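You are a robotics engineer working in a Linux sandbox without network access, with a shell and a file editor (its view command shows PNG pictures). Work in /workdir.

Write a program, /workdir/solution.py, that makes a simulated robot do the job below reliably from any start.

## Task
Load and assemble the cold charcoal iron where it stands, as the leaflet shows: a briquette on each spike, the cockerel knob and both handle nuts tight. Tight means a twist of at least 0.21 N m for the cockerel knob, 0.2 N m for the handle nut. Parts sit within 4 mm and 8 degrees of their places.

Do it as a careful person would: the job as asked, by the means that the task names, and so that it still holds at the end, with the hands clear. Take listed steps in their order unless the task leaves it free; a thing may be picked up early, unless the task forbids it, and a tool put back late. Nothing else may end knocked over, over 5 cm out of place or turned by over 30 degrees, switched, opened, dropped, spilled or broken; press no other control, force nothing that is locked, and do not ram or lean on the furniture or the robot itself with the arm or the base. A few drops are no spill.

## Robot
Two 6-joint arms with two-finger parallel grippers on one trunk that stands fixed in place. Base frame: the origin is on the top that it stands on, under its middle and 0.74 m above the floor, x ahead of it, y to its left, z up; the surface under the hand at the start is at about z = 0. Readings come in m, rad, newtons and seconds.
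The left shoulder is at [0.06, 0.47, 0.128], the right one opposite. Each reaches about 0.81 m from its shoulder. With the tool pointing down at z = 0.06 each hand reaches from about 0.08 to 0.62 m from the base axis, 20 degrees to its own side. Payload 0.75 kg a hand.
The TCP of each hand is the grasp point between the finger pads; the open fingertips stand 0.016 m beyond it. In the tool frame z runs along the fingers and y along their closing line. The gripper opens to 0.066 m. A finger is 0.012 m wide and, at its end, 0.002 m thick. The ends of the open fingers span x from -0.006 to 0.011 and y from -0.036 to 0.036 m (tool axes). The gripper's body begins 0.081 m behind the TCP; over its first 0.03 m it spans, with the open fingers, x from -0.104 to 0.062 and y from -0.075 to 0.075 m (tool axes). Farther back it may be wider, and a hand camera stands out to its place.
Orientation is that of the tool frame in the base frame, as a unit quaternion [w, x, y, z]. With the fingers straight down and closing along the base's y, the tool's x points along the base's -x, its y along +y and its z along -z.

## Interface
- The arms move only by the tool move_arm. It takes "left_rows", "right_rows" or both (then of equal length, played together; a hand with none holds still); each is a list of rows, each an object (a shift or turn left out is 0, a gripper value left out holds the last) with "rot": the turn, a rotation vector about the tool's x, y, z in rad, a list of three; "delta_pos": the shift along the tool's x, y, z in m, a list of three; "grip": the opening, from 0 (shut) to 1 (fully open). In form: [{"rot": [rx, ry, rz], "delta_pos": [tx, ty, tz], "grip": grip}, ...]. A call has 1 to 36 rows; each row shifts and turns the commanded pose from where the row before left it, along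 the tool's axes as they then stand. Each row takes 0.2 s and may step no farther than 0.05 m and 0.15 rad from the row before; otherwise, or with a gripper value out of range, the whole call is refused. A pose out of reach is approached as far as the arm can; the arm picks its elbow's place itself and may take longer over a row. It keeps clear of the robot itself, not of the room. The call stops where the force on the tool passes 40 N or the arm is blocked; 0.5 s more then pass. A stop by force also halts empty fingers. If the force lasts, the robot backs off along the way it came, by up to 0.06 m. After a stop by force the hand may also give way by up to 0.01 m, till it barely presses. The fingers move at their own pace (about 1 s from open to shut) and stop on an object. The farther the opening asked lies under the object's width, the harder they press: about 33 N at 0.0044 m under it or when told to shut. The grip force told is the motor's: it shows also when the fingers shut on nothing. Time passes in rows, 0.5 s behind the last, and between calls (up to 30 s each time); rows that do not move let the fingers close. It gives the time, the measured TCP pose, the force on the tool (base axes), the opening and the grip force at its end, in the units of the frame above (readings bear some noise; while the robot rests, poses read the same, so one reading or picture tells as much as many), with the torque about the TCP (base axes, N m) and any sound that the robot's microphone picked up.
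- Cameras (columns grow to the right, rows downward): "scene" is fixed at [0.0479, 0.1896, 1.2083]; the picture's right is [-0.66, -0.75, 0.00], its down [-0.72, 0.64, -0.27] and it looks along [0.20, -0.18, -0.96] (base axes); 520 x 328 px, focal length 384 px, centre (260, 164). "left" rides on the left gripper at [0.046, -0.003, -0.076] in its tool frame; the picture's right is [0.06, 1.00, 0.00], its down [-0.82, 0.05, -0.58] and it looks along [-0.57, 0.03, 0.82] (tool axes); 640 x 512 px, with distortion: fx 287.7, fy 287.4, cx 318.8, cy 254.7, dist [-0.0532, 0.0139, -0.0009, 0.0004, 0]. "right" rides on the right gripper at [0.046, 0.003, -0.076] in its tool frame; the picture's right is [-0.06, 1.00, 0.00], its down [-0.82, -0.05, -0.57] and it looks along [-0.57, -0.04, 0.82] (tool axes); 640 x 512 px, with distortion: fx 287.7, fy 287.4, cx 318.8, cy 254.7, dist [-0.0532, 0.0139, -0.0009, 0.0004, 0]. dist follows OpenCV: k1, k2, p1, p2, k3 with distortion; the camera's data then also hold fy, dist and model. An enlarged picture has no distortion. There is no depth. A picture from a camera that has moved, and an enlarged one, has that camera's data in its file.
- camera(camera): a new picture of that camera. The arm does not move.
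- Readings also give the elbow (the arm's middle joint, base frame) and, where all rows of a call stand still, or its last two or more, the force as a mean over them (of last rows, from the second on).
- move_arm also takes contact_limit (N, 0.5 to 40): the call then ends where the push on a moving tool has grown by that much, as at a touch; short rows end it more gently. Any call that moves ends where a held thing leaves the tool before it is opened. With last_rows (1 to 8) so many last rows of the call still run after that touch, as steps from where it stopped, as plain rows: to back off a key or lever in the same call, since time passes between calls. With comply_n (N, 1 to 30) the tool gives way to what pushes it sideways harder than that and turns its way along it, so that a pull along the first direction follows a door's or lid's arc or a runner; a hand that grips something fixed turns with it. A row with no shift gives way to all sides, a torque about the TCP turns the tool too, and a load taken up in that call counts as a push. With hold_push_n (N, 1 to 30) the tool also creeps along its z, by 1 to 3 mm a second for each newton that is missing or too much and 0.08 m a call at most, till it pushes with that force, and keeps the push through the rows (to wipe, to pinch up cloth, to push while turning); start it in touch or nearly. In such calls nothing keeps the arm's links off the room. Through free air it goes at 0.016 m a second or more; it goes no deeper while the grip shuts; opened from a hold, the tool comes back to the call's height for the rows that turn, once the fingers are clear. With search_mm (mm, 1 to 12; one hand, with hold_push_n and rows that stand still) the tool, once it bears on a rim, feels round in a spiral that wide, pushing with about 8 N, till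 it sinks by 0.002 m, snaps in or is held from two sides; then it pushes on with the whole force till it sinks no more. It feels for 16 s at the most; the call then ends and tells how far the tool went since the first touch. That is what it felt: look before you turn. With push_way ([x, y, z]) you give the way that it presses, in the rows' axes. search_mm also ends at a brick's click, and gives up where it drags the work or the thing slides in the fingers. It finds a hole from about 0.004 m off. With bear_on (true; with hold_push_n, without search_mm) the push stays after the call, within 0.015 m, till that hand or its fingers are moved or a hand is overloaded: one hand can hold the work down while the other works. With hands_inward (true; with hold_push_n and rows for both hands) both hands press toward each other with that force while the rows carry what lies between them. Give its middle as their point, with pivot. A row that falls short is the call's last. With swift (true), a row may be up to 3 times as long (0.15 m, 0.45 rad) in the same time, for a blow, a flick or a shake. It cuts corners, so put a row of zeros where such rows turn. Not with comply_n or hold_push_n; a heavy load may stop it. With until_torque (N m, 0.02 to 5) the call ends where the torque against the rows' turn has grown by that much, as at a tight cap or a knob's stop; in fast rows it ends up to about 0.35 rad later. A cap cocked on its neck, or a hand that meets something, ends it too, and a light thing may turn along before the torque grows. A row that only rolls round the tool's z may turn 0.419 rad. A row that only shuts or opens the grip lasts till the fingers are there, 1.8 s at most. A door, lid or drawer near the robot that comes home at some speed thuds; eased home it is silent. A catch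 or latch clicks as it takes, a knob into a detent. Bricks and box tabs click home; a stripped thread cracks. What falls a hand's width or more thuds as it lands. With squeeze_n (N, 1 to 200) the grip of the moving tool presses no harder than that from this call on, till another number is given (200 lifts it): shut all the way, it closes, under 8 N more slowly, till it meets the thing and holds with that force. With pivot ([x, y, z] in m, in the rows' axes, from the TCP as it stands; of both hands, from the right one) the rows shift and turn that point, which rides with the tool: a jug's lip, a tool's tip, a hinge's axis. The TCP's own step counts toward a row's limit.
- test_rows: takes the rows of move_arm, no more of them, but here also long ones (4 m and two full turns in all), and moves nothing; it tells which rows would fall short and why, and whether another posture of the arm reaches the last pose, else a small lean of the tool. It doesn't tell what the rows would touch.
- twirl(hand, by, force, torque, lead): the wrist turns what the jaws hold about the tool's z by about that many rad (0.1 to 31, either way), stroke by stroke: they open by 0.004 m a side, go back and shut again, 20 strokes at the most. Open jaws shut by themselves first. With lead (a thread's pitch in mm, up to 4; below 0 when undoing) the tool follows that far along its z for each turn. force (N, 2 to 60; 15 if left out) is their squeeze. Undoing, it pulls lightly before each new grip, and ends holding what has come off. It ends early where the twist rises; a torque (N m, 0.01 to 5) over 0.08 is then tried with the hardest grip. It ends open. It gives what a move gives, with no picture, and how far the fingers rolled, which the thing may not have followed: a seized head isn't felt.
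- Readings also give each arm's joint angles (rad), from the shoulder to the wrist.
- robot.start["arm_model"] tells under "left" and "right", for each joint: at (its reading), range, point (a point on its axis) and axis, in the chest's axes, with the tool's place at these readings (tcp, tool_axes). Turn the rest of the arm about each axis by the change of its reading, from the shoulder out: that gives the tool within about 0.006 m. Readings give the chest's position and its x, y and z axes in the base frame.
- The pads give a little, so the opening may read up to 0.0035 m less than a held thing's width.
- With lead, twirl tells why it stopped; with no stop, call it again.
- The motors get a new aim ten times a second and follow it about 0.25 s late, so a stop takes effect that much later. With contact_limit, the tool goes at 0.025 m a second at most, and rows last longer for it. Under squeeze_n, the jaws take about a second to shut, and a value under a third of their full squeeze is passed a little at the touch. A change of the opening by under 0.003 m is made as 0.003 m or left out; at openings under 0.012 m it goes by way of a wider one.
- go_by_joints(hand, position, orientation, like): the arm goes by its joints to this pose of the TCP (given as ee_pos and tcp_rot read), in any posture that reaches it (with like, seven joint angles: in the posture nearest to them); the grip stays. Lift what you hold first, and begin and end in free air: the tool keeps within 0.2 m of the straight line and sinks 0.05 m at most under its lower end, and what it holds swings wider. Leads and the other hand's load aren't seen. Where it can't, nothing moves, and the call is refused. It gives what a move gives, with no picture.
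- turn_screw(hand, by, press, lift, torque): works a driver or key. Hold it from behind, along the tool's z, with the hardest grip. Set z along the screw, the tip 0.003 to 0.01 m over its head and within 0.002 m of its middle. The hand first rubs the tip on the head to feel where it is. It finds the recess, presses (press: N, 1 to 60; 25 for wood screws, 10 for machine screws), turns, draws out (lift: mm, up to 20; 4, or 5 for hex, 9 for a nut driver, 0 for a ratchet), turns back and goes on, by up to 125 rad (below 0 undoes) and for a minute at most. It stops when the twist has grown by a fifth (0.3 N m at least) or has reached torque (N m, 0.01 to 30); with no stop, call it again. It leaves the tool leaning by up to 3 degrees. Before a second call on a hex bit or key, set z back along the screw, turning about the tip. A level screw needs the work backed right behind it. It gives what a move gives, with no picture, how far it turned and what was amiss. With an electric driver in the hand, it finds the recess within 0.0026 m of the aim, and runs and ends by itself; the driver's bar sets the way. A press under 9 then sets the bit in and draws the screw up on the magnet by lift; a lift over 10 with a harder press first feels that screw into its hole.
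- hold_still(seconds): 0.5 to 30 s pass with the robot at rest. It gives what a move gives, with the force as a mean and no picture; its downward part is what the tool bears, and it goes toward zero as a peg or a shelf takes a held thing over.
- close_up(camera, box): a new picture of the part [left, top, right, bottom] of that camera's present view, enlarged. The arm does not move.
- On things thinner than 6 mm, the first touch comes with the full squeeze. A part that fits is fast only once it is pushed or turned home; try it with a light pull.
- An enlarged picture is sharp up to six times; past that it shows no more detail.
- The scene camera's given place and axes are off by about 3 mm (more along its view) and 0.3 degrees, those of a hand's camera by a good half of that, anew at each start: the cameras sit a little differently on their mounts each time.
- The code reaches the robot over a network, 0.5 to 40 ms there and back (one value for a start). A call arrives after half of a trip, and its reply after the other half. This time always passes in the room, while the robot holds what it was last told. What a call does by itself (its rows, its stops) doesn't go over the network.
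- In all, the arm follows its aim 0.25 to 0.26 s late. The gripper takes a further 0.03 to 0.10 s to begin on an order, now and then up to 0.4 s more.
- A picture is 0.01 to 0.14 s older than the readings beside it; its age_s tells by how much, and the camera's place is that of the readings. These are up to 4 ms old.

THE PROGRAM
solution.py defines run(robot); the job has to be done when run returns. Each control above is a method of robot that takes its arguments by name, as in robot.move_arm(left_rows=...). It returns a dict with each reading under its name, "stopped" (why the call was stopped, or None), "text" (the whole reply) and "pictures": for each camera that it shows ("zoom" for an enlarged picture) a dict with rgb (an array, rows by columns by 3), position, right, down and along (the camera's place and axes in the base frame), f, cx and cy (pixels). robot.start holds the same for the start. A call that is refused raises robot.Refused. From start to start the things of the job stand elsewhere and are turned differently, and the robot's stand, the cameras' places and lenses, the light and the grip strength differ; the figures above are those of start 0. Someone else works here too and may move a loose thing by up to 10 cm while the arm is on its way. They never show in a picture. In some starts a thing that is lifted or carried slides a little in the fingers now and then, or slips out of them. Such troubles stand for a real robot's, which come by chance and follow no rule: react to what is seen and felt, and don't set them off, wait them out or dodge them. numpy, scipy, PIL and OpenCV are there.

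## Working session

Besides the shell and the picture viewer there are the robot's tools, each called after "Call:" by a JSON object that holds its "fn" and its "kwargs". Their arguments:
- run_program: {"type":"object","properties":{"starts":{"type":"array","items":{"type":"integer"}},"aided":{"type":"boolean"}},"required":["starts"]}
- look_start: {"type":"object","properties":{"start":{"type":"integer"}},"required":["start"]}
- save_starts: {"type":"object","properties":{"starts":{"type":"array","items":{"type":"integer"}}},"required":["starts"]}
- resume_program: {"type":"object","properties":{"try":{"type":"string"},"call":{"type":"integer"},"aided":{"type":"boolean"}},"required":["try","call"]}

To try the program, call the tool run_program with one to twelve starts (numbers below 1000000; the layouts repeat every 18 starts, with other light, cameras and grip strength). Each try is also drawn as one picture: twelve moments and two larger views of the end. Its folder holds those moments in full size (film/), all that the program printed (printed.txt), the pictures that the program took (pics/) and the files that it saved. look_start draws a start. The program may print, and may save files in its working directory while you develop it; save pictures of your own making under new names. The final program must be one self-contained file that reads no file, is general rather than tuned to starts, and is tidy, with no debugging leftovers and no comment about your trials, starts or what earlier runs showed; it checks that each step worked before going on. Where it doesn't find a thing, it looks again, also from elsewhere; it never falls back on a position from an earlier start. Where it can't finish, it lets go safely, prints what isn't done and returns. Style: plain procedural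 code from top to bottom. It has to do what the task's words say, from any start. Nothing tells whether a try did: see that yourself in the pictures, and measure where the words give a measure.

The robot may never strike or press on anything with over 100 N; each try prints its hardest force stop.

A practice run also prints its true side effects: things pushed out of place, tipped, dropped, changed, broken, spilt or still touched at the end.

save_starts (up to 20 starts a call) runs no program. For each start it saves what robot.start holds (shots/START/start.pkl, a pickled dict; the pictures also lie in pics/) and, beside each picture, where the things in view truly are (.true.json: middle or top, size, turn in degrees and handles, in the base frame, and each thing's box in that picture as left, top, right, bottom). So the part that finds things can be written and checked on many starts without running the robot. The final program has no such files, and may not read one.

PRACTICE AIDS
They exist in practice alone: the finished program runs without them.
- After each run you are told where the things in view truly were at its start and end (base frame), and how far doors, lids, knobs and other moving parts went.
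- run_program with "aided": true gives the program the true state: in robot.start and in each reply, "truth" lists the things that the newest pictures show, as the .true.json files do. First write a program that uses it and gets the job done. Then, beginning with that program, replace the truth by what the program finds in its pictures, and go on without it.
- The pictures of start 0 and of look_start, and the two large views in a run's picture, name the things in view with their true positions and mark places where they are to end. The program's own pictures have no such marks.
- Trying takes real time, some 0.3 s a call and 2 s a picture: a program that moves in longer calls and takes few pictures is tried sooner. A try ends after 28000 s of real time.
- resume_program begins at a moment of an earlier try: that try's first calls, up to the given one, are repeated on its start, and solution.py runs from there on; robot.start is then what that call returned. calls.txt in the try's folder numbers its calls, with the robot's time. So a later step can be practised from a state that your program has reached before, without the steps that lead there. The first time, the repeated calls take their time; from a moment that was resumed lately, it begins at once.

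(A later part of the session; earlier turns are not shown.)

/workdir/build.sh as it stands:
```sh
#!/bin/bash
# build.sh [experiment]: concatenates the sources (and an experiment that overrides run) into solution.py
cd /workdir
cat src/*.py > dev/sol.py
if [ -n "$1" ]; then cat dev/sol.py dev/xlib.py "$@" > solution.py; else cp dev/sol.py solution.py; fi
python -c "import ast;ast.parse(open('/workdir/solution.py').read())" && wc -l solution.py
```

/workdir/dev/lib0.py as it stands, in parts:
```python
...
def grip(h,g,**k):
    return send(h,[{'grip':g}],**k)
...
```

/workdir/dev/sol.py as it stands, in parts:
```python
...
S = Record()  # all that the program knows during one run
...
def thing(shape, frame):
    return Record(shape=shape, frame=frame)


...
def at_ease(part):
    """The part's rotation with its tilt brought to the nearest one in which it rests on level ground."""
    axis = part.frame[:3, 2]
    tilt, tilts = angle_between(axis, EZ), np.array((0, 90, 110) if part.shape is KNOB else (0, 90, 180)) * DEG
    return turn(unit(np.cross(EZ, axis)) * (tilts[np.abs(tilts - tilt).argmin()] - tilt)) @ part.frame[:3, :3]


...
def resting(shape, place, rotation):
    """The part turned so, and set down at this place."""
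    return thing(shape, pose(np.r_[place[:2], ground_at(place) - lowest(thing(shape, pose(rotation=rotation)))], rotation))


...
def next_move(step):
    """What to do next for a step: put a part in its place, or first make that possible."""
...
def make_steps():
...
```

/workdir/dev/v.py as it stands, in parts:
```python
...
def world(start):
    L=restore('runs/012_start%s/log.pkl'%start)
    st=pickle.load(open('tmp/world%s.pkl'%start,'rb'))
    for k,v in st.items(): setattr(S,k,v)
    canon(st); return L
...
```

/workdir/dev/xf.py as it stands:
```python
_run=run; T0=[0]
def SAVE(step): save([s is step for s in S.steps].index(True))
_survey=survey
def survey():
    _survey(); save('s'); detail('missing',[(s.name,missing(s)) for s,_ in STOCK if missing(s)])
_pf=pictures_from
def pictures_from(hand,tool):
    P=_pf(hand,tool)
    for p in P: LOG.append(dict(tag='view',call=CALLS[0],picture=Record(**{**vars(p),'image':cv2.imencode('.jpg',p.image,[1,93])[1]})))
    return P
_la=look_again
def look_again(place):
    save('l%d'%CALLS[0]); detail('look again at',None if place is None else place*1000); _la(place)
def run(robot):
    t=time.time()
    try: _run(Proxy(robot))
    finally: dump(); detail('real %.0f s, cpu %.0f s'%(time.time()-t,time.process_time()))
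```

```bash
cd /workdir && ./build.sh dev/xf.py && cat dev/v.py | head -60; echo ------; cat dev/t14.py; ls tmp/*.pkl
```

```text
2013 solution.py
import sys; sys.path.insert(0,'/workdir/dev')
import subprocess; subprocess.run('cd /workdir; cat src/*.py > dev/sol.py',shell=True)
from sol import *
import sol, pickle, json, glob, time
from u import load, sheet, plot
np.set_printoptions(precision=2,suppress=True,linewidth=200)
def setup(start):
    S0=pickle.load(open(f'/workdir/shots/{start%18}/start.pkl','rb'))
    S.arm={h:Record(errors=np.zeros(18),mount=inverse(read_pose(S0,h))@camera_pose(S0['pictures'][h]),width=0.066) for h in HANDS}
    return S0
def pic(e):
    if 'picture' in e: return e['picture']
    S.arm[e['hand']].width=e.get('width',0.066); d=e['pic']
    if 'dist' in d:
        K=np.array([[d['f'],0,d['cx']-.5],[0,d['fy'],d['cy']-.5],[0,0,1]]); K2=K.copy(); K2[1,1]=d['f']
        d=dict(d,rgb=cv2.undistort(d['rgb'],K,np.array(d['dist']),None,K2))
    p=make_picture(e['hand'],d); return p
def draw(p,things,camera=None,s=1,others=(),gamma=1.0,im=None,col=(0,255,0),crop=False):
    camera=camera_of(p) if camera is None else camera
    if im is None: im=cv2.resize((255*(p.image/255.)**gamma).astype(np.uint8),None,fx=s,fy=s,interpolation=cv2.INTER_CUBIC)
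    al=[]
    for t in things:
        P,A,Ln,_=visible_edges(t.shape,t.frame,p,camera,[o for o in list(things)+list(others) if o is not t])
        uv=(pixels(p,camera,P)+0.5)*s-0.5; al.append(uv)
        for u,v in uv: cv2.circle(im,(int(round(u*16)),int(round(v*16))),14,col,-1,cv2.LINE_AA,4)
    if crop and len(np.vstack(al)):
        al=np.vstack(al); a=np.maximum(al.min(0)-25,0).astype(int); b=(al.max(0)+25).astype(int); im=im[a[1]:b[1],a[0]:b[0]]
    return im
def show(fr): return '%s %s'%(fr[:3,3]*1000,Rotation.from_matrix(fr[:3,:3]).as_euler('ZYX',degrees=True))
def restore(path):
    L=pickle.load(open(path,'rb'))
    st=[e for e in L if e['tag']=='state'][-1]['state']
    for k,v in st.items(): setattr(S,k,v)
    canon(st)
    return L
def canon(st):
    sh={s.name:s for s in (BODY,GRATE,LID,BRIQUETTE,POST,HANDLE,NUT,KNOB,BOARD,LEAFLET,TRUNK)}
    for t in list(S.fixtures)+list(S.parts)+list(S.landmarks): t.shape=sh[t.shape.name]
def world(start):
    L=restore('runs/012_start%s/log.pkl'%start)
    st=pickle.load(open('tmp/world%s.pkl'%start,'rb'))
    for k,v in st.items(): setattr(S,k,v)
    canon(st); return L
def found_draw(p,t,camera=None,others=(),s=3,pad=12):
    camera=camera_of(p) if camera is None else camera
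    P,A,Ln,K=visible_edges(t.shape,t.frame,p,camera,others)
    off,st,pix=measure_edges(p,camera,P,A,K,0.8*MM)
    f=np.minimum(2*(st*np.exp(-0.5*(off/max(0.24*MM,0.8*pix))**2)).sum(1),1)
    uv=pixels(p,camera,P); a=np.maximum(uv.min(0)-pad,0).astype(int); b=(uv.max(0)+pad).astype(int)
    s=s if s<20 else s/(b-a).max()
    im=cv2.resize(p.image[a[1]:b[1],a[0]:b[0]],None,fx=s,fy=s,interpolation=cv2.INTER_CUBIC)
    for (u,v),q in zip((uv-a+0.5)*s-0.5,f): cv2.circle(im,(int(u*16),int(v*16)),20,(0,255,0) if q>0.6 else (255,0,255),-1,cv2.LINE_AA,4)
    return im
------
from v import *
def advance(upto):
    steps=make_steps()
    for step in steps[:upto]:
        p=loose(step.shape)[0]; p.frame=S.body.frame@step.seat; p.placed=True
    return steps[upto]
def why(part):
    print(part.shape.name,show(part.frame),'axis',part.frame[:3,2],'leaflet gap',gap([part],[S.leaflet]))
    for h in HANDS:
      out=[]
      for g in GRIPS[part.shape.name]:
        best=None
        for same in SAME[part.shape.name]:
            T=part.frame@same@g.frame
            if strain(h,T,HOVER)<np.inf:
                o=obstacles(part); a=gap(fingers(T,g.width+8*MM),o,0.02)*1000; b=gap([thing(PALM,T)],o+[part],0.02)*1000
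                sc=min(a-1.2,b-6)
                if best is None or sc>best[0]: best=(sc,g.pitch,a,b)
        if best and best[0]>-8: out.append('%d:%.0f/%.0f'%best[1:])
      print(h,' '.join(out))
if __name__=='__main__':
  world(14); step=advance(9); p=[p for p in loose(POST) if not is_upright(p)][0]; why(p)
  world(8); step=advance(8); why(loose(KNOB)[0])
  world(4); step=advance(12); print(hands_for(step)); 
  for z in (0,17,26,35,43): print(z,joints_for('left',tool_pose(carry(S.body.frame@step.seat,EZ*(12.5+z)*MM))))
tmp/cal0.pkl
tmp/kin0.pkl
tmp/knob.pkl
tmp/sight0.pkl
tmp/tr_005_start0.pkl
tmp/world0.pkl
tmp/world10.pkl
tmp/world14.pkl
tmp/world3.pkl
tmp/world4.pkl
tmp/world6.pkl
tmp/world8.pkl
```

```bash
cd /workdir && export OMP_NUM_THREADS=1 OPENBLAS_NUM_THREADS=1 && cat > dev/t30.py <<'E'
from v import *
def sim(k):
    world(k); S.steps=make_steps(); out=[]; t0=time.time()
    for step in S.steps:
        for n in range(6):
            try: m=next_move(step)
            except Trouble as e: out.append('FAIL %s %s'%(step.name,e)); print(k,out); return
            if m.final:
                m.part.frame=m.goal; m.part.placed=True; step.part=m.part; out.append('%s:%s%d(%.0f)'%(step.name[:2]+step.name[-2:],m.hand[0],m.grip.pitch,m.cost)); break
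            m.part.frame=resting(m.part.shape,m.goal[:3,3],at_ease(thing(m.part.shape,m.goal))).frame; out.append('*%s%d'%(m.hand[0],m.grip.pitch))
    print(k,' '.join(out),'%.0fs'%(time.time()-t0))
for k in sys.argv[1:]: sim(int(k))
E
(timeout 550 python dev/t30.py 0 3 4 6 & timeout 550 python dev/t30.py 8 10 14; wait) 2>&1 | tail -20
```

```text
8 grte:l-18(1) br 1:r0(2) br 2:r-12(2) br 3:r-6(0) br 4:r0(0) br 5:r-6(0) *r-57 br 6:r0(0) liid:l25(3) *r-67 coob:r0(3) rest:r-18(1) frst:r0(0) hale:r-6(2) *r37 reut:l0(3) *r-82 *r47 frut:r0(2) 14s
10 grte:l6(1) br 1:r25(2) br 2:r-18(2) br 3:r-6(0) br 4:r0(1) *r-57 br 5:r-6(0) *r6 *r-57 br 6:r0(0) liid:l0(3) *l110 *l67 coob:r0(3) rest:r-32(1) frst:r-6(0) hale:r-12(2) *r18 reut:l0(2) frut:r0(1) 16s
14 grte:l-18(1) br 1:r0(2) br 2:r-12(2) br 3:r12(1) br 4:r0(1) br 5:r-6(0) br 6:r6(1) liid:l25(3) *r72 coob:r0(3) rest:r-32(1) *l-87 *l-57 frst:r0(0) hale:r-6(1) *r37 reut:l0(3) frut:r0(2) 11s
0 grte:l-18(1) br 1:r25(2) br 2:r-6(2) br 3:r-6(0) br 4:r6(0) br 5:r-6(1) *r-57 br 6:r0(0) liid:l25(3) *r-110 *r67 coob:r0(3) rest:r-25(1) frst:r-25(1) hale:r-6(1) *r-12 reut:l0(3) frut:r0(1) 13s
3 grte:l0(0) br 1:r25(2) br 2:r25(6) br 3:r-6(0) br 4:r0(1) br 5:r0(1) br 6:r6(1) liid:l0(3) *l-87 *l37 coob:r0(3) rest:l-32(2) frst:r-12(0) hale:r-6(2) *r32 reut:l0(2) frut:r0(2) 10s
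4 grte:l-18(1) br 1:r0(1) br 2:r-12(2) br 3:r12(1) br 4:r6(1) br 5:r0(0) *r-62 br 6:r0(0) liid:l25(3) *l125 *l67 *l0 coob:r0(3) rest:r-25(1) frst:r-18(1) hale:r0(1) *r12 reut:l0(3) frut:r0(1) 13s
6 grte:l18(1) br 1:r25(2) br 2:r-12(2) br 3:r12(1) br 4:r0(0) br 5:r-6(0) br 6:r0(0) liid:l25(3) *r110 *r67 coob:r0(3) rest:r-25(1) frst:r0(0) hale:r-6(1) *l18 reut:l0(2) *r-97 *r42 frut:r0(2) 16s
```

Call:
{"fn": "run_program", "kwargs": {"starts": [0,1,4,8,10,14]}}

```text
start 0: the program ran to its end; ended at 1424 s after 838 calls; force stops 0; side effects: none; picture: runs/028_start0/film.png
truly, at the start (base frame, m): fire grate middle [0.255, 0.219, 0.033], turned 61.0 degrees; charcoal briquette middle [0.25, -0.225, 0.029], turned -90.0 degrees; charcoal briquette middle [0.211, -0.377, 0.029], turned -133.0 degrees; charcoal briquette middle [0.128, -0.284, 0.021], turned -117.0 degrees; charcoal briquette middle [0.31, -0.225, 0.029], turned -90.0 degrees; charcoal briquette middle [0.298, -0.336, 0.029], turned -107.0 degrees; charcoal briquette middle [0.182, -0.267, 0.012], turned 52.0 degrees; iron lid middle [0.422, 0.177, 0.056], turned -90.0 degrees; handle post middle [0.5, -0.042, 0.036], turned -136.0 degrees; handle post middle [0.409, -0.045, 0.036], turned -70.0 degrees; wooden handle middle [0.515, -0.385, 0.017], turned -25.0 degrees; cockerel knob middle [0.447, -0.095, 0.018], turned 104.0 degrees; handle nut middle [0.435, -0.202, 0.016], turned -15.0 degrees; handle nut middle [0.382, -0.303, 0.016], turned -136.0 degrees; teal t-shirt middle [0.389, 0.459, 0.036], its own corners (two of the hem, then the upper outer ends) [[0.385, 0.538, 0.005], [0.393, 0.466, 0.005], [0.291, 0.41, 0.005], [0.466, 0.514, 0.005]], the middle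 of its top edge [0.366, 0.375, 0.009], 21% lying open; washing tray middle [0.38, 0.462, 0.03], turned -90.0 degrees
truly, at the end (base frame, m): fire grate middle [0.327, -0.044, 0.045], turned -90.0 degrees; iron lid middle [0.326, -0.059, 0.122], turned -90.0 degrees; handle post middle [0.326, -0.098, 0.104], turned -127.0 degrees; handle post middle [0.327, 0.017, 0.104], turned -166.0 degrees; wooden handle middle [0.326, -0.042, 0.142], turned 90.0 degrees; cockerel knob middle [0.327, -0.148, 0.099], turned -105.0 degrees; handle nut middle [0.327, 0.017, 0.16], turned -46.0 degrees; handle nut middle [0.326, -0.099, 0.16], turned 144.0 degrees; teal t-shirt middle [0.389, 0.459, 0.036], its own corners (two of the hem, then the upper outer ends) [[0.385, 0.538, 0.005], [0.393, 0.466, 0.005], [0.291, 0.41, 0.005], [0.466, 0.514, 0.005]], the middle of its top edge [0.366, 0.375, 0.009], 21% lying open; washing tray middle [0.38, 0.462, 0.03], turned -90.0 degrees; leaflet middle [0.443, 0.832, 0.453], turned -90.0 degrees
Not done: rear nut
cockerel knob: tightened with 0.32 N m
rear nut: tightened with 0.27 N m
front nut: tightened with 0.30 N m

start 1: the program ran to its end; ended at 1349 s after 807 calls; force stops 0; side effects: none; picture: runs/028_start1/film.png
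truly, at the start (base frame, m): fire grate middle [0.24, 0.187, 0.033], turned -107.0 degrees; charcoal briquette middle [0.25, -0.225, 0.029], turned -90.0 degrees; charcoal briquette middle [0.146, -0.295, 0.021], turned 136.0 degrees; charcoal briquette middle [0.22, -0.331, 0.029], turned -7.0 degrees; charcoal briquette middle [0.31, -0.225, 0.029], turned -90.0 degrees; charcoal briquette middle [0.314, -0.394, 0.029], turned 105.0 degrees; charcoal briquette middle [0.263, -0.39, 0.029], turned -35.0 degrees; iron lid middle [0.432, 0.211, 0.056], turned -90.0 degrees; handle post middle [0.495, -0.11, 0.036], turned -65.0 degrees; handle post middle [0.449, -0.247, 0.036], turned -105.0 degrees; wooden handle middle [0.372, -0.341, 0.018], turned 92.0 degrees; cockerel knob middle [0.488, -0.008, 0.018], turned -114.0 degrees; handle nut middle [0.467, -0.159, 0.016], turned -93.0 degrees; handle nut middle [0.475, -0.389, 0.016], turned 77.0 degrees; charcoal iron body middle [0.325, -0.058, 0.049], turned -90.0 degrees; beige work board middle [0.36, -0.05, 0.011], turned -90.0 degrees
truly, at the end (base frame, m): fire grate middle [0.326, -0.042, 0.045], turned -90.0 degrees; charcoal briquette middle [0.349, -0.028, 0.05], turned -150.0 degrees; charcoal briquette middle [0.304, -0.028, 0.05], turned -150.0 degrees; iron lid middle [0.326, -0.06, 0.122], turned -90.0 degrees; handle post middle [0.326, -0.1, 0.104], turned -71.0 degrees; handle post middle [0.326, 0.016, 0.104], turned -63.0 degrees; wooden handle middle [0.326, -0.041, 0.142], turned 90.0 degrees; cockerel knob middle [0.325, -0.148, 0.099], turned -137.0 degrees; handle nut middle [0.327, 0.017, 0.16], turned -45.0 degrees; handle nut middle [0.326, -0.099, 0.16], turned 107.0 degrees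; teal t-shirt middle [0.389, 0.459, 0.036], its own corners (two of the hem, then the upper outer ends) [[0.385, 0.538, 0.005], [0.393, 0.466, 0.005], [0.291, 0.41, 0.005], [0.466, 0.514, 0.005]], the middle of its top edge [0.366, 0.375, 0.009], 21% lying open; washing tray middle [0.38, 0.462, 0.03], turned -90.0 degrees; leaflet middle [0.443, 0.832, 0.453], turned -90.0 degrees
Not done: rear nut
cockerel knob: tightened with 0.34 N m
rear nut: tightened with 0.29 N m
front nut: tightened with 0.30 N m

start 4: the program ran to its end; ended at 1496 s after 893 calls; force stops 0; side effects: none; picture: runs/028_start4/film.png
truly, at the start (base frame, m): fire grate middle [0.231, 0.204, 0.033], turned -124.0 degrees; charcoal briquette middle [0.158, -0.231, 0.021], turned -101.0 degrees; charcoal briquette middle [0.184, -0.381, 0.012], turned 88.0 degrees; charcoal briquette middle [0.256, -0.288, 0.029], turned 47.0 degrees; charcoal briquette middle [0.503, -0.28, 0.029], turned -99.0 degrees; charcoal briquette middle [0.298, -0.375, 0.029], turned -10.0 degrees; charcoal briquette middle [0.116, -0.288, 0.021], turned 104.0 degrees; iron lid middle [0.422, 0.177, 0.056], turned -90.0 degrees; handle post middle [0.504, -0.05, 0.036], turned -42.0 degrees; handle post middle [0.458, -0.24, 0.036], turned 13.0 degrees; wooden handle middle [0.421, -0.382, 0.018], turned 38.0 degrees; cockerel knob middle [0.514, 0.08, 0.015], turned 98.0 degrees; handle nut middle [0.44, -0.171, 0.016], turned -102.0 degrees; handle nut middle [0.318, -0.427, 0.016], turned 109.0 degrees; teal t-shirt middle [0.389, 0.459, 0.036], its own corners (two of the hem, then the upper outer ends) [[0.385, 0.538, 0.005], [0.393, 0.466, 0.005], [0.291, 0.41, 0.005],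 [0.466, 0.514, 0.005]], the middle of its top edge [0.366, 0.375, 0.009], 21% lying open; washing tray middle [0.38, 0.462, 0.03], turned -90.0 degrees
truly, at the end (base frame, m): iron lid middle [0.327, -0.058, 0.122], turned -90.0 degrees; handle post middle [0.327, -0.098, 0.104], turned -39.0 degrees; handle post middle [0.327, 0.019, 0.104], turned 64.0 degrees; wooden handle middle [0.327, -0.04, 0.142], turned 90.0 degrees; cockerel knob middle [0.326, -0.147, 0.099], turned -148.0 degrees; handle nut middle [0.327, 0.018, 0.16], turned 81.0 degrees; handle nut middle [0.327, -0.098, 0.16], turned 147.0 degrees; teal t-shirt middle [0.389, 0.459, 0.036], its own corners (two of the hem, then the upper outer ends) [[0.385, 0.538, 0.005], [0.393, 0.466, 0.005], [0.291, 0.41, 0.005], [0.466, 0.514, 0.005]], the middle of its top edge [0.366, 0.375, 0.009], 21% lying open; washing tray middle [0.38, 0.462, 0.03], turned -90.0 degrees; leaflet middle [0.443, 0.832, 0.453], turned -90.0 degrees
cockerel knob: the knob has slid too far in the fingers
The iron is loaded and assembled.
cockerel knob: tightened with 0.31 N m
rear nut: tightened with 0.30 N m
front nut: tightened with 0.30 N m

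start 8: the program ran to its end; ended at 1479 s after 866 calls; force stops 0; side effects: none; picture: runs/028_start8/film.png
truly, at the start (base frame, m): fire grate middle [0.231, 0.22, 0.033], turned -119.0 degrees; charcoal briquette middle [0.25, -0.225, 0.029], turned -90.0 degrees; charcoal briquette middle [0.345, -0.284, 0.029], turned 145.0 degrees; charcoal briquette middle [0.274, -0.284, 0.029], turned -158.0 degrees; charcoal briquette middle [0.418, -0.27, 0.029], turned -131.0 degrees; charcoal briquette middle [0.171, -0.338, 0.012], turned 59.0 degrees; charcoal briquette middle [0.329, -0.361, 0.029], turned -134.0 degrees; iron lid middle [0.422, 0.177, 0.056], turned -90.0 degrees; handle post middle [0.452, -0.018, 0.036], turned -27.0 degrees; handle post middle [0.393, -0.206, 0.036], turned 173.0 degrees; wooden handle middle [0.435, -0.416, 0.018], turned -81.0 degrees; cockerel knob middle [0.508, -0.031, 0.013], turned -75.0 degrees; handle nut middle [0.437, -0.167, 0.016], turned -162.0 degrees; handle nut middle [0.527, -0.31, 0.013], turned -83.0 degrees; charcoal iron body middle [0.325, -0.059, 0.049], turned -90.0 degrees; beige work board middle [0.36, -0.05, 0.011], turned -90.0 degrees
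truly, at the end (base frame, m): fire grate middle [0.328, -0.042, 0.045], turned -90.0 degrees; charcoal briquette middle [0.305, -0.071, 0.05], turned -150.0 degrees; charcoal briquette middle [0.352, 0.015, 0.05], turned 90.0 degrees; charcoal briquette middle [0.351, -0.027, 0.05], turned 150.0 degrees; charcoal briquette middle [0.305, -0.03, 0.05], turned -150.0 degrees; iron lid middle [0.326, -0.058, 0.122], turned -90.0 degrees; handle post middle [0.326, 0.018, 0.104], turned -43.0 degrees; handle post middle [0.326, -0.098, 0.104], turned -167.0 degrees; wooden handle middle [0.326, -0.04, 0.142], turned 90.0 degrees; cockerel knob middle [0.326, -0.148, 0.099], turned -135.0 degrees; handle nut middle [0.326, 0.018, 0.16], turned -2.0 degrees; handle nut middle [0.326, -0.098, 0.16], turned -164.0 degrees; teal t-shirt middle [0.389, 0.459, 0.036], its own corners (two of the hem, then the upper outer ends) [[0.385, 0.538, 0.005], [0.393, 0.466, 0.005], [0.291, 0.41, 0.005], [0.466, 0.514, 0.005]], the middle of its top edge [0.366, 0.375, 0.009], 21% lying open; washing tray middle [0.38, 0.462, 0.03], turned -90.0 degrees
Not done: rear nut
cockerel knob: tightened with 0.31 N m
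rear nut: tightened with 0.31 N m
front nut: tightened with 0.30 N m

start 10: the program ran to its end; ended at 1669 s after 1023 calls; force stops 0; side effects: none; picture: runs/028_start10/film.png
truly, at the start (base frame, m): fire grate middle [0.187, 0.289, 0.033], turned 116.0 degrees; charcoal briquette middle [0.127, -0.152, 0.012], turned 93.0 degrees; charcoal briquette middle [0.132, -0.318, 0.021], turned -27.0 degrees; charcoal briquette middle [0.291, -0.341, 0.029], turned 12.0 degrees; charcoal briquette middle [0.496, -0.286, 0.012], turned -118.0 degrees; charcoal briquette middle [0.22, -0.352, 0.029], turned 141.0 degrees; charcoal briquette middle [0.283, -0.26, 0.029], turned -139.0 degrees; iron lid middle [0.372, 0.227, 0.056], turned -90.0 degrees; handle post middle [0.43, -0.173, 0.036], turned 66.0 degrees; handle post middle [0.388, -0.106, 0.036], turned -45.0 degrees; wooden handle middle [0.436, -0.248, 0.018], turned 1.0 degrees; cockerel knob middle [0.428, 0.031, 0.018], turned 77.0 degrees; handle nut middle [0.437, -0.128, 0.016], turned -84.0 degrees; handle nut middle [0.387, -0.327, 0.016], turned -142.0 degrees; charcoal iron body middle [0.275, -0.008, 0.049], turned -90.0 degrees; beige work board middle [0.31, 0.0, 0.011], turned -90.0 degrees
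truly, at the end (base frame, m): fire grate middle [0.282, 0.008, 0.045], turned -95.0 degrees; charcoal briquette middle [0.303, -0.022, 0.05], turned 85.0 degrees; iron lid middle [0.281, -0.008, 0.122], turned -95.0 degrees; handle post middle [0.278, -0.047, 0.104], turned 89.0 degrees; handle post middle [0.288, 0.068, 0.104], turned -53.0 degrees; wooden handle middle [0.283, 0.01, 0.142], turned -96.0 degrees; cockerel knob middle [0.274, -0.096, 0.099], turned 30.0 degrees; handle nut middle [0.288, 0.068, 0.16], turned -60.0 degrees; handle nut middle [0.278, -0.047, 0.16], turned -116.0 degrees; teal t-shirt middle [0.339, 0.509, 0.036], its own corners (two of the hem, then the upper outer ends) [[0.335, 0.588, 0.005], [0.343, 0.516, 0.005], [0.241, 0.46, 0.005], [0.416, 0.564, 0.005]], the middle of its top edge [0.316, 0.425, 0.009], 21% lying open; washing tray middle [0.33, 0.512, 0.03], turned -90.0 degrees
rear nut: the nut is not seen on its stud
rear nut: the nut is not seen on its stud
Not done: rear nut
cockerel knob: tightened with 0.33 N m
rear nut: tightened with 0.29 N m
front nut: tightened with 0.30 N m

start 14: the program ran to its end; ended at 1562 s after 971 calls; force stops 0; side effects: none; picture: runs/028_start14/film.png
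truly, at the start (base frame, m): fire grate middle [0.216, 0.259, 0.029], turned 176.0 degrees; charcoal briquette middle [0.223, -0.226, 0.029], turned -180.0 degrees; charcoal briquette middle [0.226, -0.304, 0.029], turned 58.0 degrees; charcoal briquette middle [0.172, -0.33, 0.021], turned 153.0 degrees; charcoal briquette middle [0.31, -0.225, 0.029], turned -90.0 degrees; charcoal briquette middle [0.291, -0.348, 0.029], turned 169.0 degrees; charcoal briquette middle [0.245, -0.352, 0.029], turned 10.0 degrees; iron lid middle [0.422, 0.177, 0.056], turned -90.0 degrees; handle post middle [0.531, 0.087, 0.027], turned 125.0 degrees; handle post middle [0.435, -0.094, 0.036], turned -56.0 degrees; wooden handle middle [0.43, -0.281, 0.018], turned -1.0 degrees; cockerel knob middle [0.438, -0.17, 0.018], turned 73.0 degrees; handle nut middle [0.506, -0.208, 0.016], turned -22.0 degrees; handle nut middle [0.354, -0.41, 0.016], turned 152.0 degrees; charcoal iron body middle [0.325, -0.058, 0.049], turned -90.0 degrees; beige work board middle [0.36, -0.05, 0.011], turned -90.0 degrees
truly, at the end (base frame, m): fire grate middle [0.327, -0.043, 0.045], turned -90.0 degrees; charcoal briquette middle [0.351, 0.014, 0.05], turned 150.0 degrees; charcoal briquette middle [0.304, 0.014, 0.05], turned -150.0 degrees; iron lid middle [0.326, -0.059, 0.122], turned -90.0 degrees; handle post middle [0.326, -0.098, 0.104], turned 82.0 degrees; handle post middle [0.326, 0.018, 0.104], turned -157.0 degrees; wooden handle middle [0.326, -0.04, 0.142], turned 89.0 degrees; cockerel knob middle [0.326, -0.148, 0.099], turned -116.0 degrees; handle nut middle [0.326, 0.018, 0.16], turned -47.0 degrees; handle nut middle [0.326, -0.098, 0.16], turned 159.0 degrees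; teal t-shirt middle [0.389, 0.459, 0.036], its own corners (two of the hem, then the upper outer ends) [[0.385, 0.538, 0.005], [0.393, 0.466, 0.005], [0.291, 0.41, 0.005], [0.466, 0.514, 0.005]], the middle of its top edge [0.366, 0.375, 0.009], 21% lying open; washing tray middle [0.38, 0.462, 0.03], turned -90.0 degrees
The iron is loaded and assembled.
cockerel knob: tightened with 0.29 N m
rear nut: tightened with 0.27 N m
front nut: tightened with 0.31 N m
```

```bash
cd /workdir; for k in 0 1 4 8 10 14; do echo "=== $k"; grep -E "TROUBLE|tighten|review|STOPPED|real|SOUND" runs/028_start$k/detail.txt | grep -v "STOPPED move_arm.*torque" | cut -c1-260; done
```

```text
=== 0
[273] review briquette 1 [-0.   0.4  0.3] 0.97 366.0
[273] review briquette 2 [-0.7 -0.8  0.3] 0.97 356.9
[273] review briquette 3 [0.9 0.4 0.2] 0.97 298.0
[273] review briquette 4 [ 1.4 -0.1  0.2] 0.99 315.3
[273] review briquette 5 [-0.7  0.4  0.2] 0.93 282.2
[273] review briquette 6 [0.1 0.1 0.1] 0.98 302.6
[505] tighten [0.0, 0.1, 0.07, 0.04, -0.05, 0.0, 0.1, 0.13, 0.07, 0.32, 0.33] [-0.7 -0.   0.6] 32.6
[702] tighten [0.0, 0.02, 0.03, 0.12, 0.16, 0.2, 0.21, 0.23, 0.24, 0.24, 0.27, 0.26, 0.28, 0.24, 0.25, 0.08] [ 2.6 -0.1  0.1] 33.1
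[825] tighten [0.0, -0.03, 0.06, 0.02, 0.13, 0.12, 0.11, 0.15, 0.14, 0.15, 0.19, 0.17, 0.21, 0.22, 0.23, 0.25, 0.23, 0.28, 0.29, 0.31] [-0.1  0.5 -0. ] 33.0
[837] review lid [-0.1 -0.7  0. ] 0.93 659.8
[837] review cockerel knob [-0.3  0.3 -0.2] 0.93 533.9
[837] review rear post [-0.4  0.3  0.4] 0.89 81.3
[837] review front post [-0.3  0.4  0.6] 0.97 146.0
[837] review handle [-0.7 -0.8 -0.5] 0.95 756.5
[837] review rear nut [-1.2 -2.9  2.6] 0.89 192.3
[837] review front nut [ 0.2  0.2 -0.2] 0.87 289.5
[838] real 3092 s, cpu 55 s
=== 1
[257] review briquette 1 [ 1.   0.9 -0.5] 0.98 351.3
[257] review briquette 2 [ 0.5  1.  -0.5] 0.97 349.2
[257] review briquette 3 [ 1.1 -0.6 -0.5] 0.99 292.6
[257] review briquette 4 [ 0.7  0.3 -0.6] 0.98 309.4
[257] review briquette 5 [-0.4 -2.1 -0.3] 0.99 279.5
[257] review briquette 6 [ 0.3 -0.1 -0.5] 0.97 293.2
[482] tighten [0.0, 0.15, 0.12, 0.14, 0.14, 0.14, 0.18, 0.22, 0.27, 0.27, 0.32, 0.35] [-0.8  0.4  0.2] 32.8
[682] tighten [0.0, 0.18, 0.17, 0.18, 0.2, 0.24, 0.29, 0.3] [ 0.1  0.1 -0. ] 32.9
[794] tighten [0.0, 0.1, 0.15, 0.15, 0.17, 0.22, 0.22, 0.24, 0.25, 0.22, 0.26, 0.12, 0.09, 0.1, 0.11, 0.23, 0.21, 0.2, 0.21, 0.27, 0.28, 0.33] [0.2 0.7 0.1] 32.5
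[806] review lid [ 0.4 -0.8  0.3] 0.90 687.5
[806] review cockerel knob [-0.7  0.1 -0.3] 0.93 441.6
[806] review rear post [ 0.2 -0.1 -0.3] 0.97 89.3
[806] review front post [-0.3 -0.  -0.4] 0.97 91.0
[806] review handle [-0.3  0.4 -0.3] 0.96 734.0
[806] review rear nut [-0.8 -3.2  2.2] 0.90 193.1
[806] review front nut [ 0.4 -0.  -0.6] 0.88 298.2
[807] real 2871 s, cpu 47 s
=== 4
[287] review briquette 1 [ 0.5  0.9 -1. ] 0.97 349.0
[287] review briquette 2 [-0.3  0.  -1.1] 0.97 349.0
[287] review briquette 3 [ 1.   1.  -1.2] 0.97 279.4
[287] review briquette 4 [-1.3 -1.  -1.2] 0.99 301.8
[287] review briquette 5 [-0.5 -1.1 -1.1] 0.96 275.4
[287] review briquette 6 [-0.8 -1.3 -1.2] 0.98 306.5
[331] TROUBLE the knob has slid too far in the fingers
[563] tighten [0.0, 0.19, 0.23, 0.22, 0.21, 0.2, 0.16, 0.13, 0.12, 0.11, 0.11, 0.06, 0.09, 0.16, 0.17, 0.24, 0.25, 0.33, 0.3] [-1.  -0.2  0.7] 32.2
[779] tighten [0.0, 0.13, 0.18, 0.14, 0.2, 0.18, 0.19, 0.23, 0.28, 0.28, 0.29, 0.3] [-0.4  0.1  0.1] 32.4
[880] tighten [0.0, 0.07, 0.0, 0.07, 0.11, 0.13, 0.11, 0.17, 0.14, 0.14, 0.19, 0.2, 0.23, 0.24, 0.28, 0.29, 0.3] [ 0.6  0.1 -0.1] 32.6
[892] review lid [ 1.4 -0.7  0.4] 0.90 743.9
[892] review cockerel knob [ 0.3  0.3 -0.5] 0.92 422.3
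[892] review rear post [ 0.6  1.  -0.1] 0.90 80.3
[892] review front post [-0.3  0.6 -0. ] 0.94 89.2
[892] review handle [-0.7  0.6 -0.5] 0.96 726.2
[892] review rear nut [-0.4 -0.2  0.2] 0.89 266.5
[892] review front nut [ 0.3  0.4 -0.5] 0.84 296.0
[893] real 3122 s, cpu 60 s
=== 8
[271] review briquette 1 [-0.3  0.1  0.2] 0.92 357.3
[271] review briquette 2 [1.  1.3 0.3] 0.92 357.1
[271] review briquette 3 [-0.3 -1.2  0.2] 0.94 298.8
[271] review briquette 4 [0.3 1.3 0. ] 0.94 310.9
[271] review briquette 5 [-0.3 -0.2 -0. ] 0.96 259.3
[271] review briquette 6 [-0.1 -1.3  0.1] 0.94 314.0
[498] tighten [0.0, 0.2, 0.22, 0.1, 0.16, 0.18, 0.17, 0.23, 0.27, 0.28, 0.35] [-1.   0.4 -0.1] 31.0
[723] tighten [0.0, 0.11, 0.22, 0.26, 0.26, 0.27, 0.3, 0.32] [ 0.   0.1 -0. ] 31.2
[853] tighten [0.0, 0.07, 0.15, 0.21, 0.18, 0.19, 0.24, 0.18, 0.21, 0.32, 0.28] [-0.   0.3 -0. ] 31.2
[865] review lid [-0.4 -0.   0.1] 0.90 693.2
[865] review cockerel knob [-0.  -0.2 -0.1] 0.89 512.3
[865] review rear post [0.1 0.5 0. ] 0.92 141.5
[865] review front post [ 0.3 -0.2  0.1] 0.94 87.6
[865] review handle [-0.3 -0.5  0.4] 0.88 755.4
[865] review rear nut [-0.8 -2.8  2. ] 0.85 192.0
[865] review front nut [ 0.3 -0.1 -0.2] 0.76 293.1
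[866] real 3089 s, cpu 53 s
=== 10
[293] review briquette 1 [0.5 0.4 1. ] 0.96 391.4
[293] review briquette 2 [ 0.1 -0.7  1.3] 0.96 394.3
[293] review briquette 3 [-0.3 -0.1  1. ] 0.96 362.8
[293] review briquette 4 [-1.5 -1.6  1.1] 0.98 336.3
[293] review briquette 5 [0.6 0.2 1.1] 0.98 336.2
[293] review briquette 6 [0.2 0.3 1.1] 0.94 309.5
[532] tighten [0.0, 0.21, 0.23, 0.21, 0.19, 0.16, 0.13, 0.13, 0.1, 0.09, 0.13, 0.14, 0.14, 0.28, 0.25, 0.31, 0.36] [-0.3  0.1  0. ] 32.7
[725] tighten [0.0, -0.02, 0.04, 0.06, 0.1, 0.12, 0.12, 0.14, 0.14, 0.16, 0.17, 0.2, 0.18, 0.22, 0.19, 0.21, 0.2, 0.21, 0.2, 0.01] [3.3 0.3 0.1] 33.1
[749] tighten [0.0, 0.2, 0.17, 0.0, 0.02, -0.0, 0.02, 0.04, 0.11, 0.16, 0.18, 0.16, 0.2, 0.2, 0.21, 0.19, 0.21] [ 2.6  0.  -0.1] 32.9
[750] STOPPED move_arm stopped in row 6 (left hand): the held thing left the tool; the commanded pose is now the measured one
[753] TROUBLE the nut is not seen on its stud
[800] tighten [0.0, 0.14, 0.04, 0.0, 0.02, 0.04, 0.1, 0.1, 0.16, 0.16, 0.14, 0.18, 0.17, 0.2, 0.19, 0.17, 0.23] [2.5 0.1 0.3] 32.8
[833] tighten [0.0, 0.01, 0.0, 0.05, 0.03, 0.02, -0.02, 0.04, 0.03, -0.01, 0.06, 0.06, 0.03, 0.0, 0.03, 0.05, -0.01, 0.07, 0.04, 0.03, 0.04, 0.06, 0.09, 0.03, 0.05] [ 0.   0.8 -0.2] 33.0
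[851] tighten [0.0, 0.21, 0.27, 0.24, 0.27, -0.05, 0.07, 0.04, 0.05, 0.1, 0.12, 0.1, 0.13] [ 2.6  0.6 -0. ] 32.9
[852] STOPPED move_arm stopped in row 7 (left hand): the held thing left the tool; the commanded pose is now the measured one
[855] TROUBLE the nut is not seen on its stud
[902] tighten [0.0, 0.09, 0.15, 0.14, 0.12, 0.13, 0.07, 0.09, 0.06, -0.08, 0.02, 0.12, 0.11, 0.2, 0.15, 0.21, 0.25, 0.21, 0.29, 0.28, 0.27, 0.32] [-0.7  0.2  0.2] 32.8
[1010] tighten [0.0, 0.0, 0.0, 0.06, 0.11, 0.13, 0.15, 0.16, 0.21, 0.19, 0.22, 0.22, 0.23, 0.27, 0.28, 0.26, 0.31, 0.29] [0.5 0.2 0.1] 33.6
[1022] review lid [-0.  -0.4  0.3] 0.88 652.0
[1022] review cockerel knob [-0.1  0.3 -0.1] 0.83 450.0
[1022] review rear post [-0.6 -0.6  1.2] 0.89 82.3
[1022] review front post [-0.9  0.5  1.6] 0.93 78.0
[1022] review handle [-0.7 -0.6  0.2] 0.87 721.4
[1022] review rear nut [-1.6 -2.7  2.5] 0.83 192.1
[1022] review front nut [-0.4  0.2  0. ] 0.80 422.0
[1023] real 4121 s, cpu 57 s
=== 14
[269] review briquette 1 [-0.6  1.9 -0.4] 0.97 354.0
[269] review briquette 2 [ 0.9  1.8 -0.3] 0.95 353.0
[269] review briquette 3 [-0.1 -0.2 -0.5] 0.99 290.4
[269] review briquette 4 [-1.1  0.6 -0.6] 0.98 302.3
[269] review briquette 5 [-0.3  0.6 -0.5] 0.99 279.7
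[269] review briquette 6 [-0.7 -1.5 -0.8] 0.98 290.3
[488] tighten [0.0, 0.05, 0.12, 0.12, 0.16, 0.17, 0.14, 0.13, 0.16, 0.17, 0.14, 0.13, 0.13, 0.18, 0.18, 0.22, 0.18, 0.29, 0.3, 0.24, 0.23, 0.26, 0.25, 0.19, 0.25] [-0.9  0.3 -0.3] 23.2
[744] tighten [0.0, 0.11, 0.08, 0.12, 0.1, 0.18, 0.14, 0.19, 0.16, 0.19, 0.21, 0.18, 0.22, 0.16, 0.22, 0.2, 0.16, 0.2, 0.09, 0.01, 0.05, -0.01, 0.09] [2.4 1.1 0.4] 23.0
[774] tighten [0.0, 0.04, 0.05, 0.09, 0.09, 0.14, 0.13, 0.2, 0.15, 0.12, 0.17, 0.24, 0.18, 0.25, 0.28, 0.24, 0.27, 0.21, 0.02, 0.08, 0.01, 0.09] [ 2.4  1.  -0. ] 23.1
[872] tighten [0.0, 0.02, -0.03, -0.02, 0.03, 0.08, 0.1, 0.1, 0.11, 0.11, 0.12] [2.5 0.4 0.3] 23.1
[873] STOPPED move_arm stopped in row 7 (right hand): the held thing left the tool; the commanded pose is now the measured one
[905] tighten [0.0, 0.01, 0.03, -0.0, 0.02, -0.04, 0.02, -0.03, 0.05, 0.01, 0.01, -0.02, 0.03, -0.0, 0.02, 0.04, 0.05, 0.0, 0.05, 0.0, -0.01, 0.0, 0.02, 0.03, 0.01] [0.7 1.4 0.4] 23.1
[933] tighten [0.0, 0.02, 0.07, 0.03, 0.05, 0.09, 0.06, 0.1, 0.13, 0.17, 0.16, 0.13, 0.17, 0.19, 0.17, 0.16, 0.21, 0.2, 0.22, 0.24, 0.02, 0.03, 0.08] [2.5 0.9 0.4] 23.1
[958] tighten [0.0, 0.07, 0.09, 0.06, 0.09, 0.13, 0.11, 0.14, 0.13, 0.16, 0.16, 0.14, 0.22, 0.25, 0.26, 0.32, 0.29] [0.1 0.4 0. ] 22.9
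[970] review lid [-0.5 -0.8 -0. ] 0.93 699.5
[970] review cockerel knob [-0.1 -0.3 -0.5] 0.92 488.3
[970] review rear post [ 0.7  0.7 -0.2] 0.94 87.2
[970] review front post [-0.2  0.   0. ] 0.95 102.7
[970] review handle [ 0.4  0.4 -0.3] 0.97 735.9
[970] review rear nut [-0.8 -2.2  1.9] 0.89 192.9
[970] review front nut [ 0.4  0.1 -0.2] 0.88 306.8
[971] real 3620 s, cpu 57 s
```

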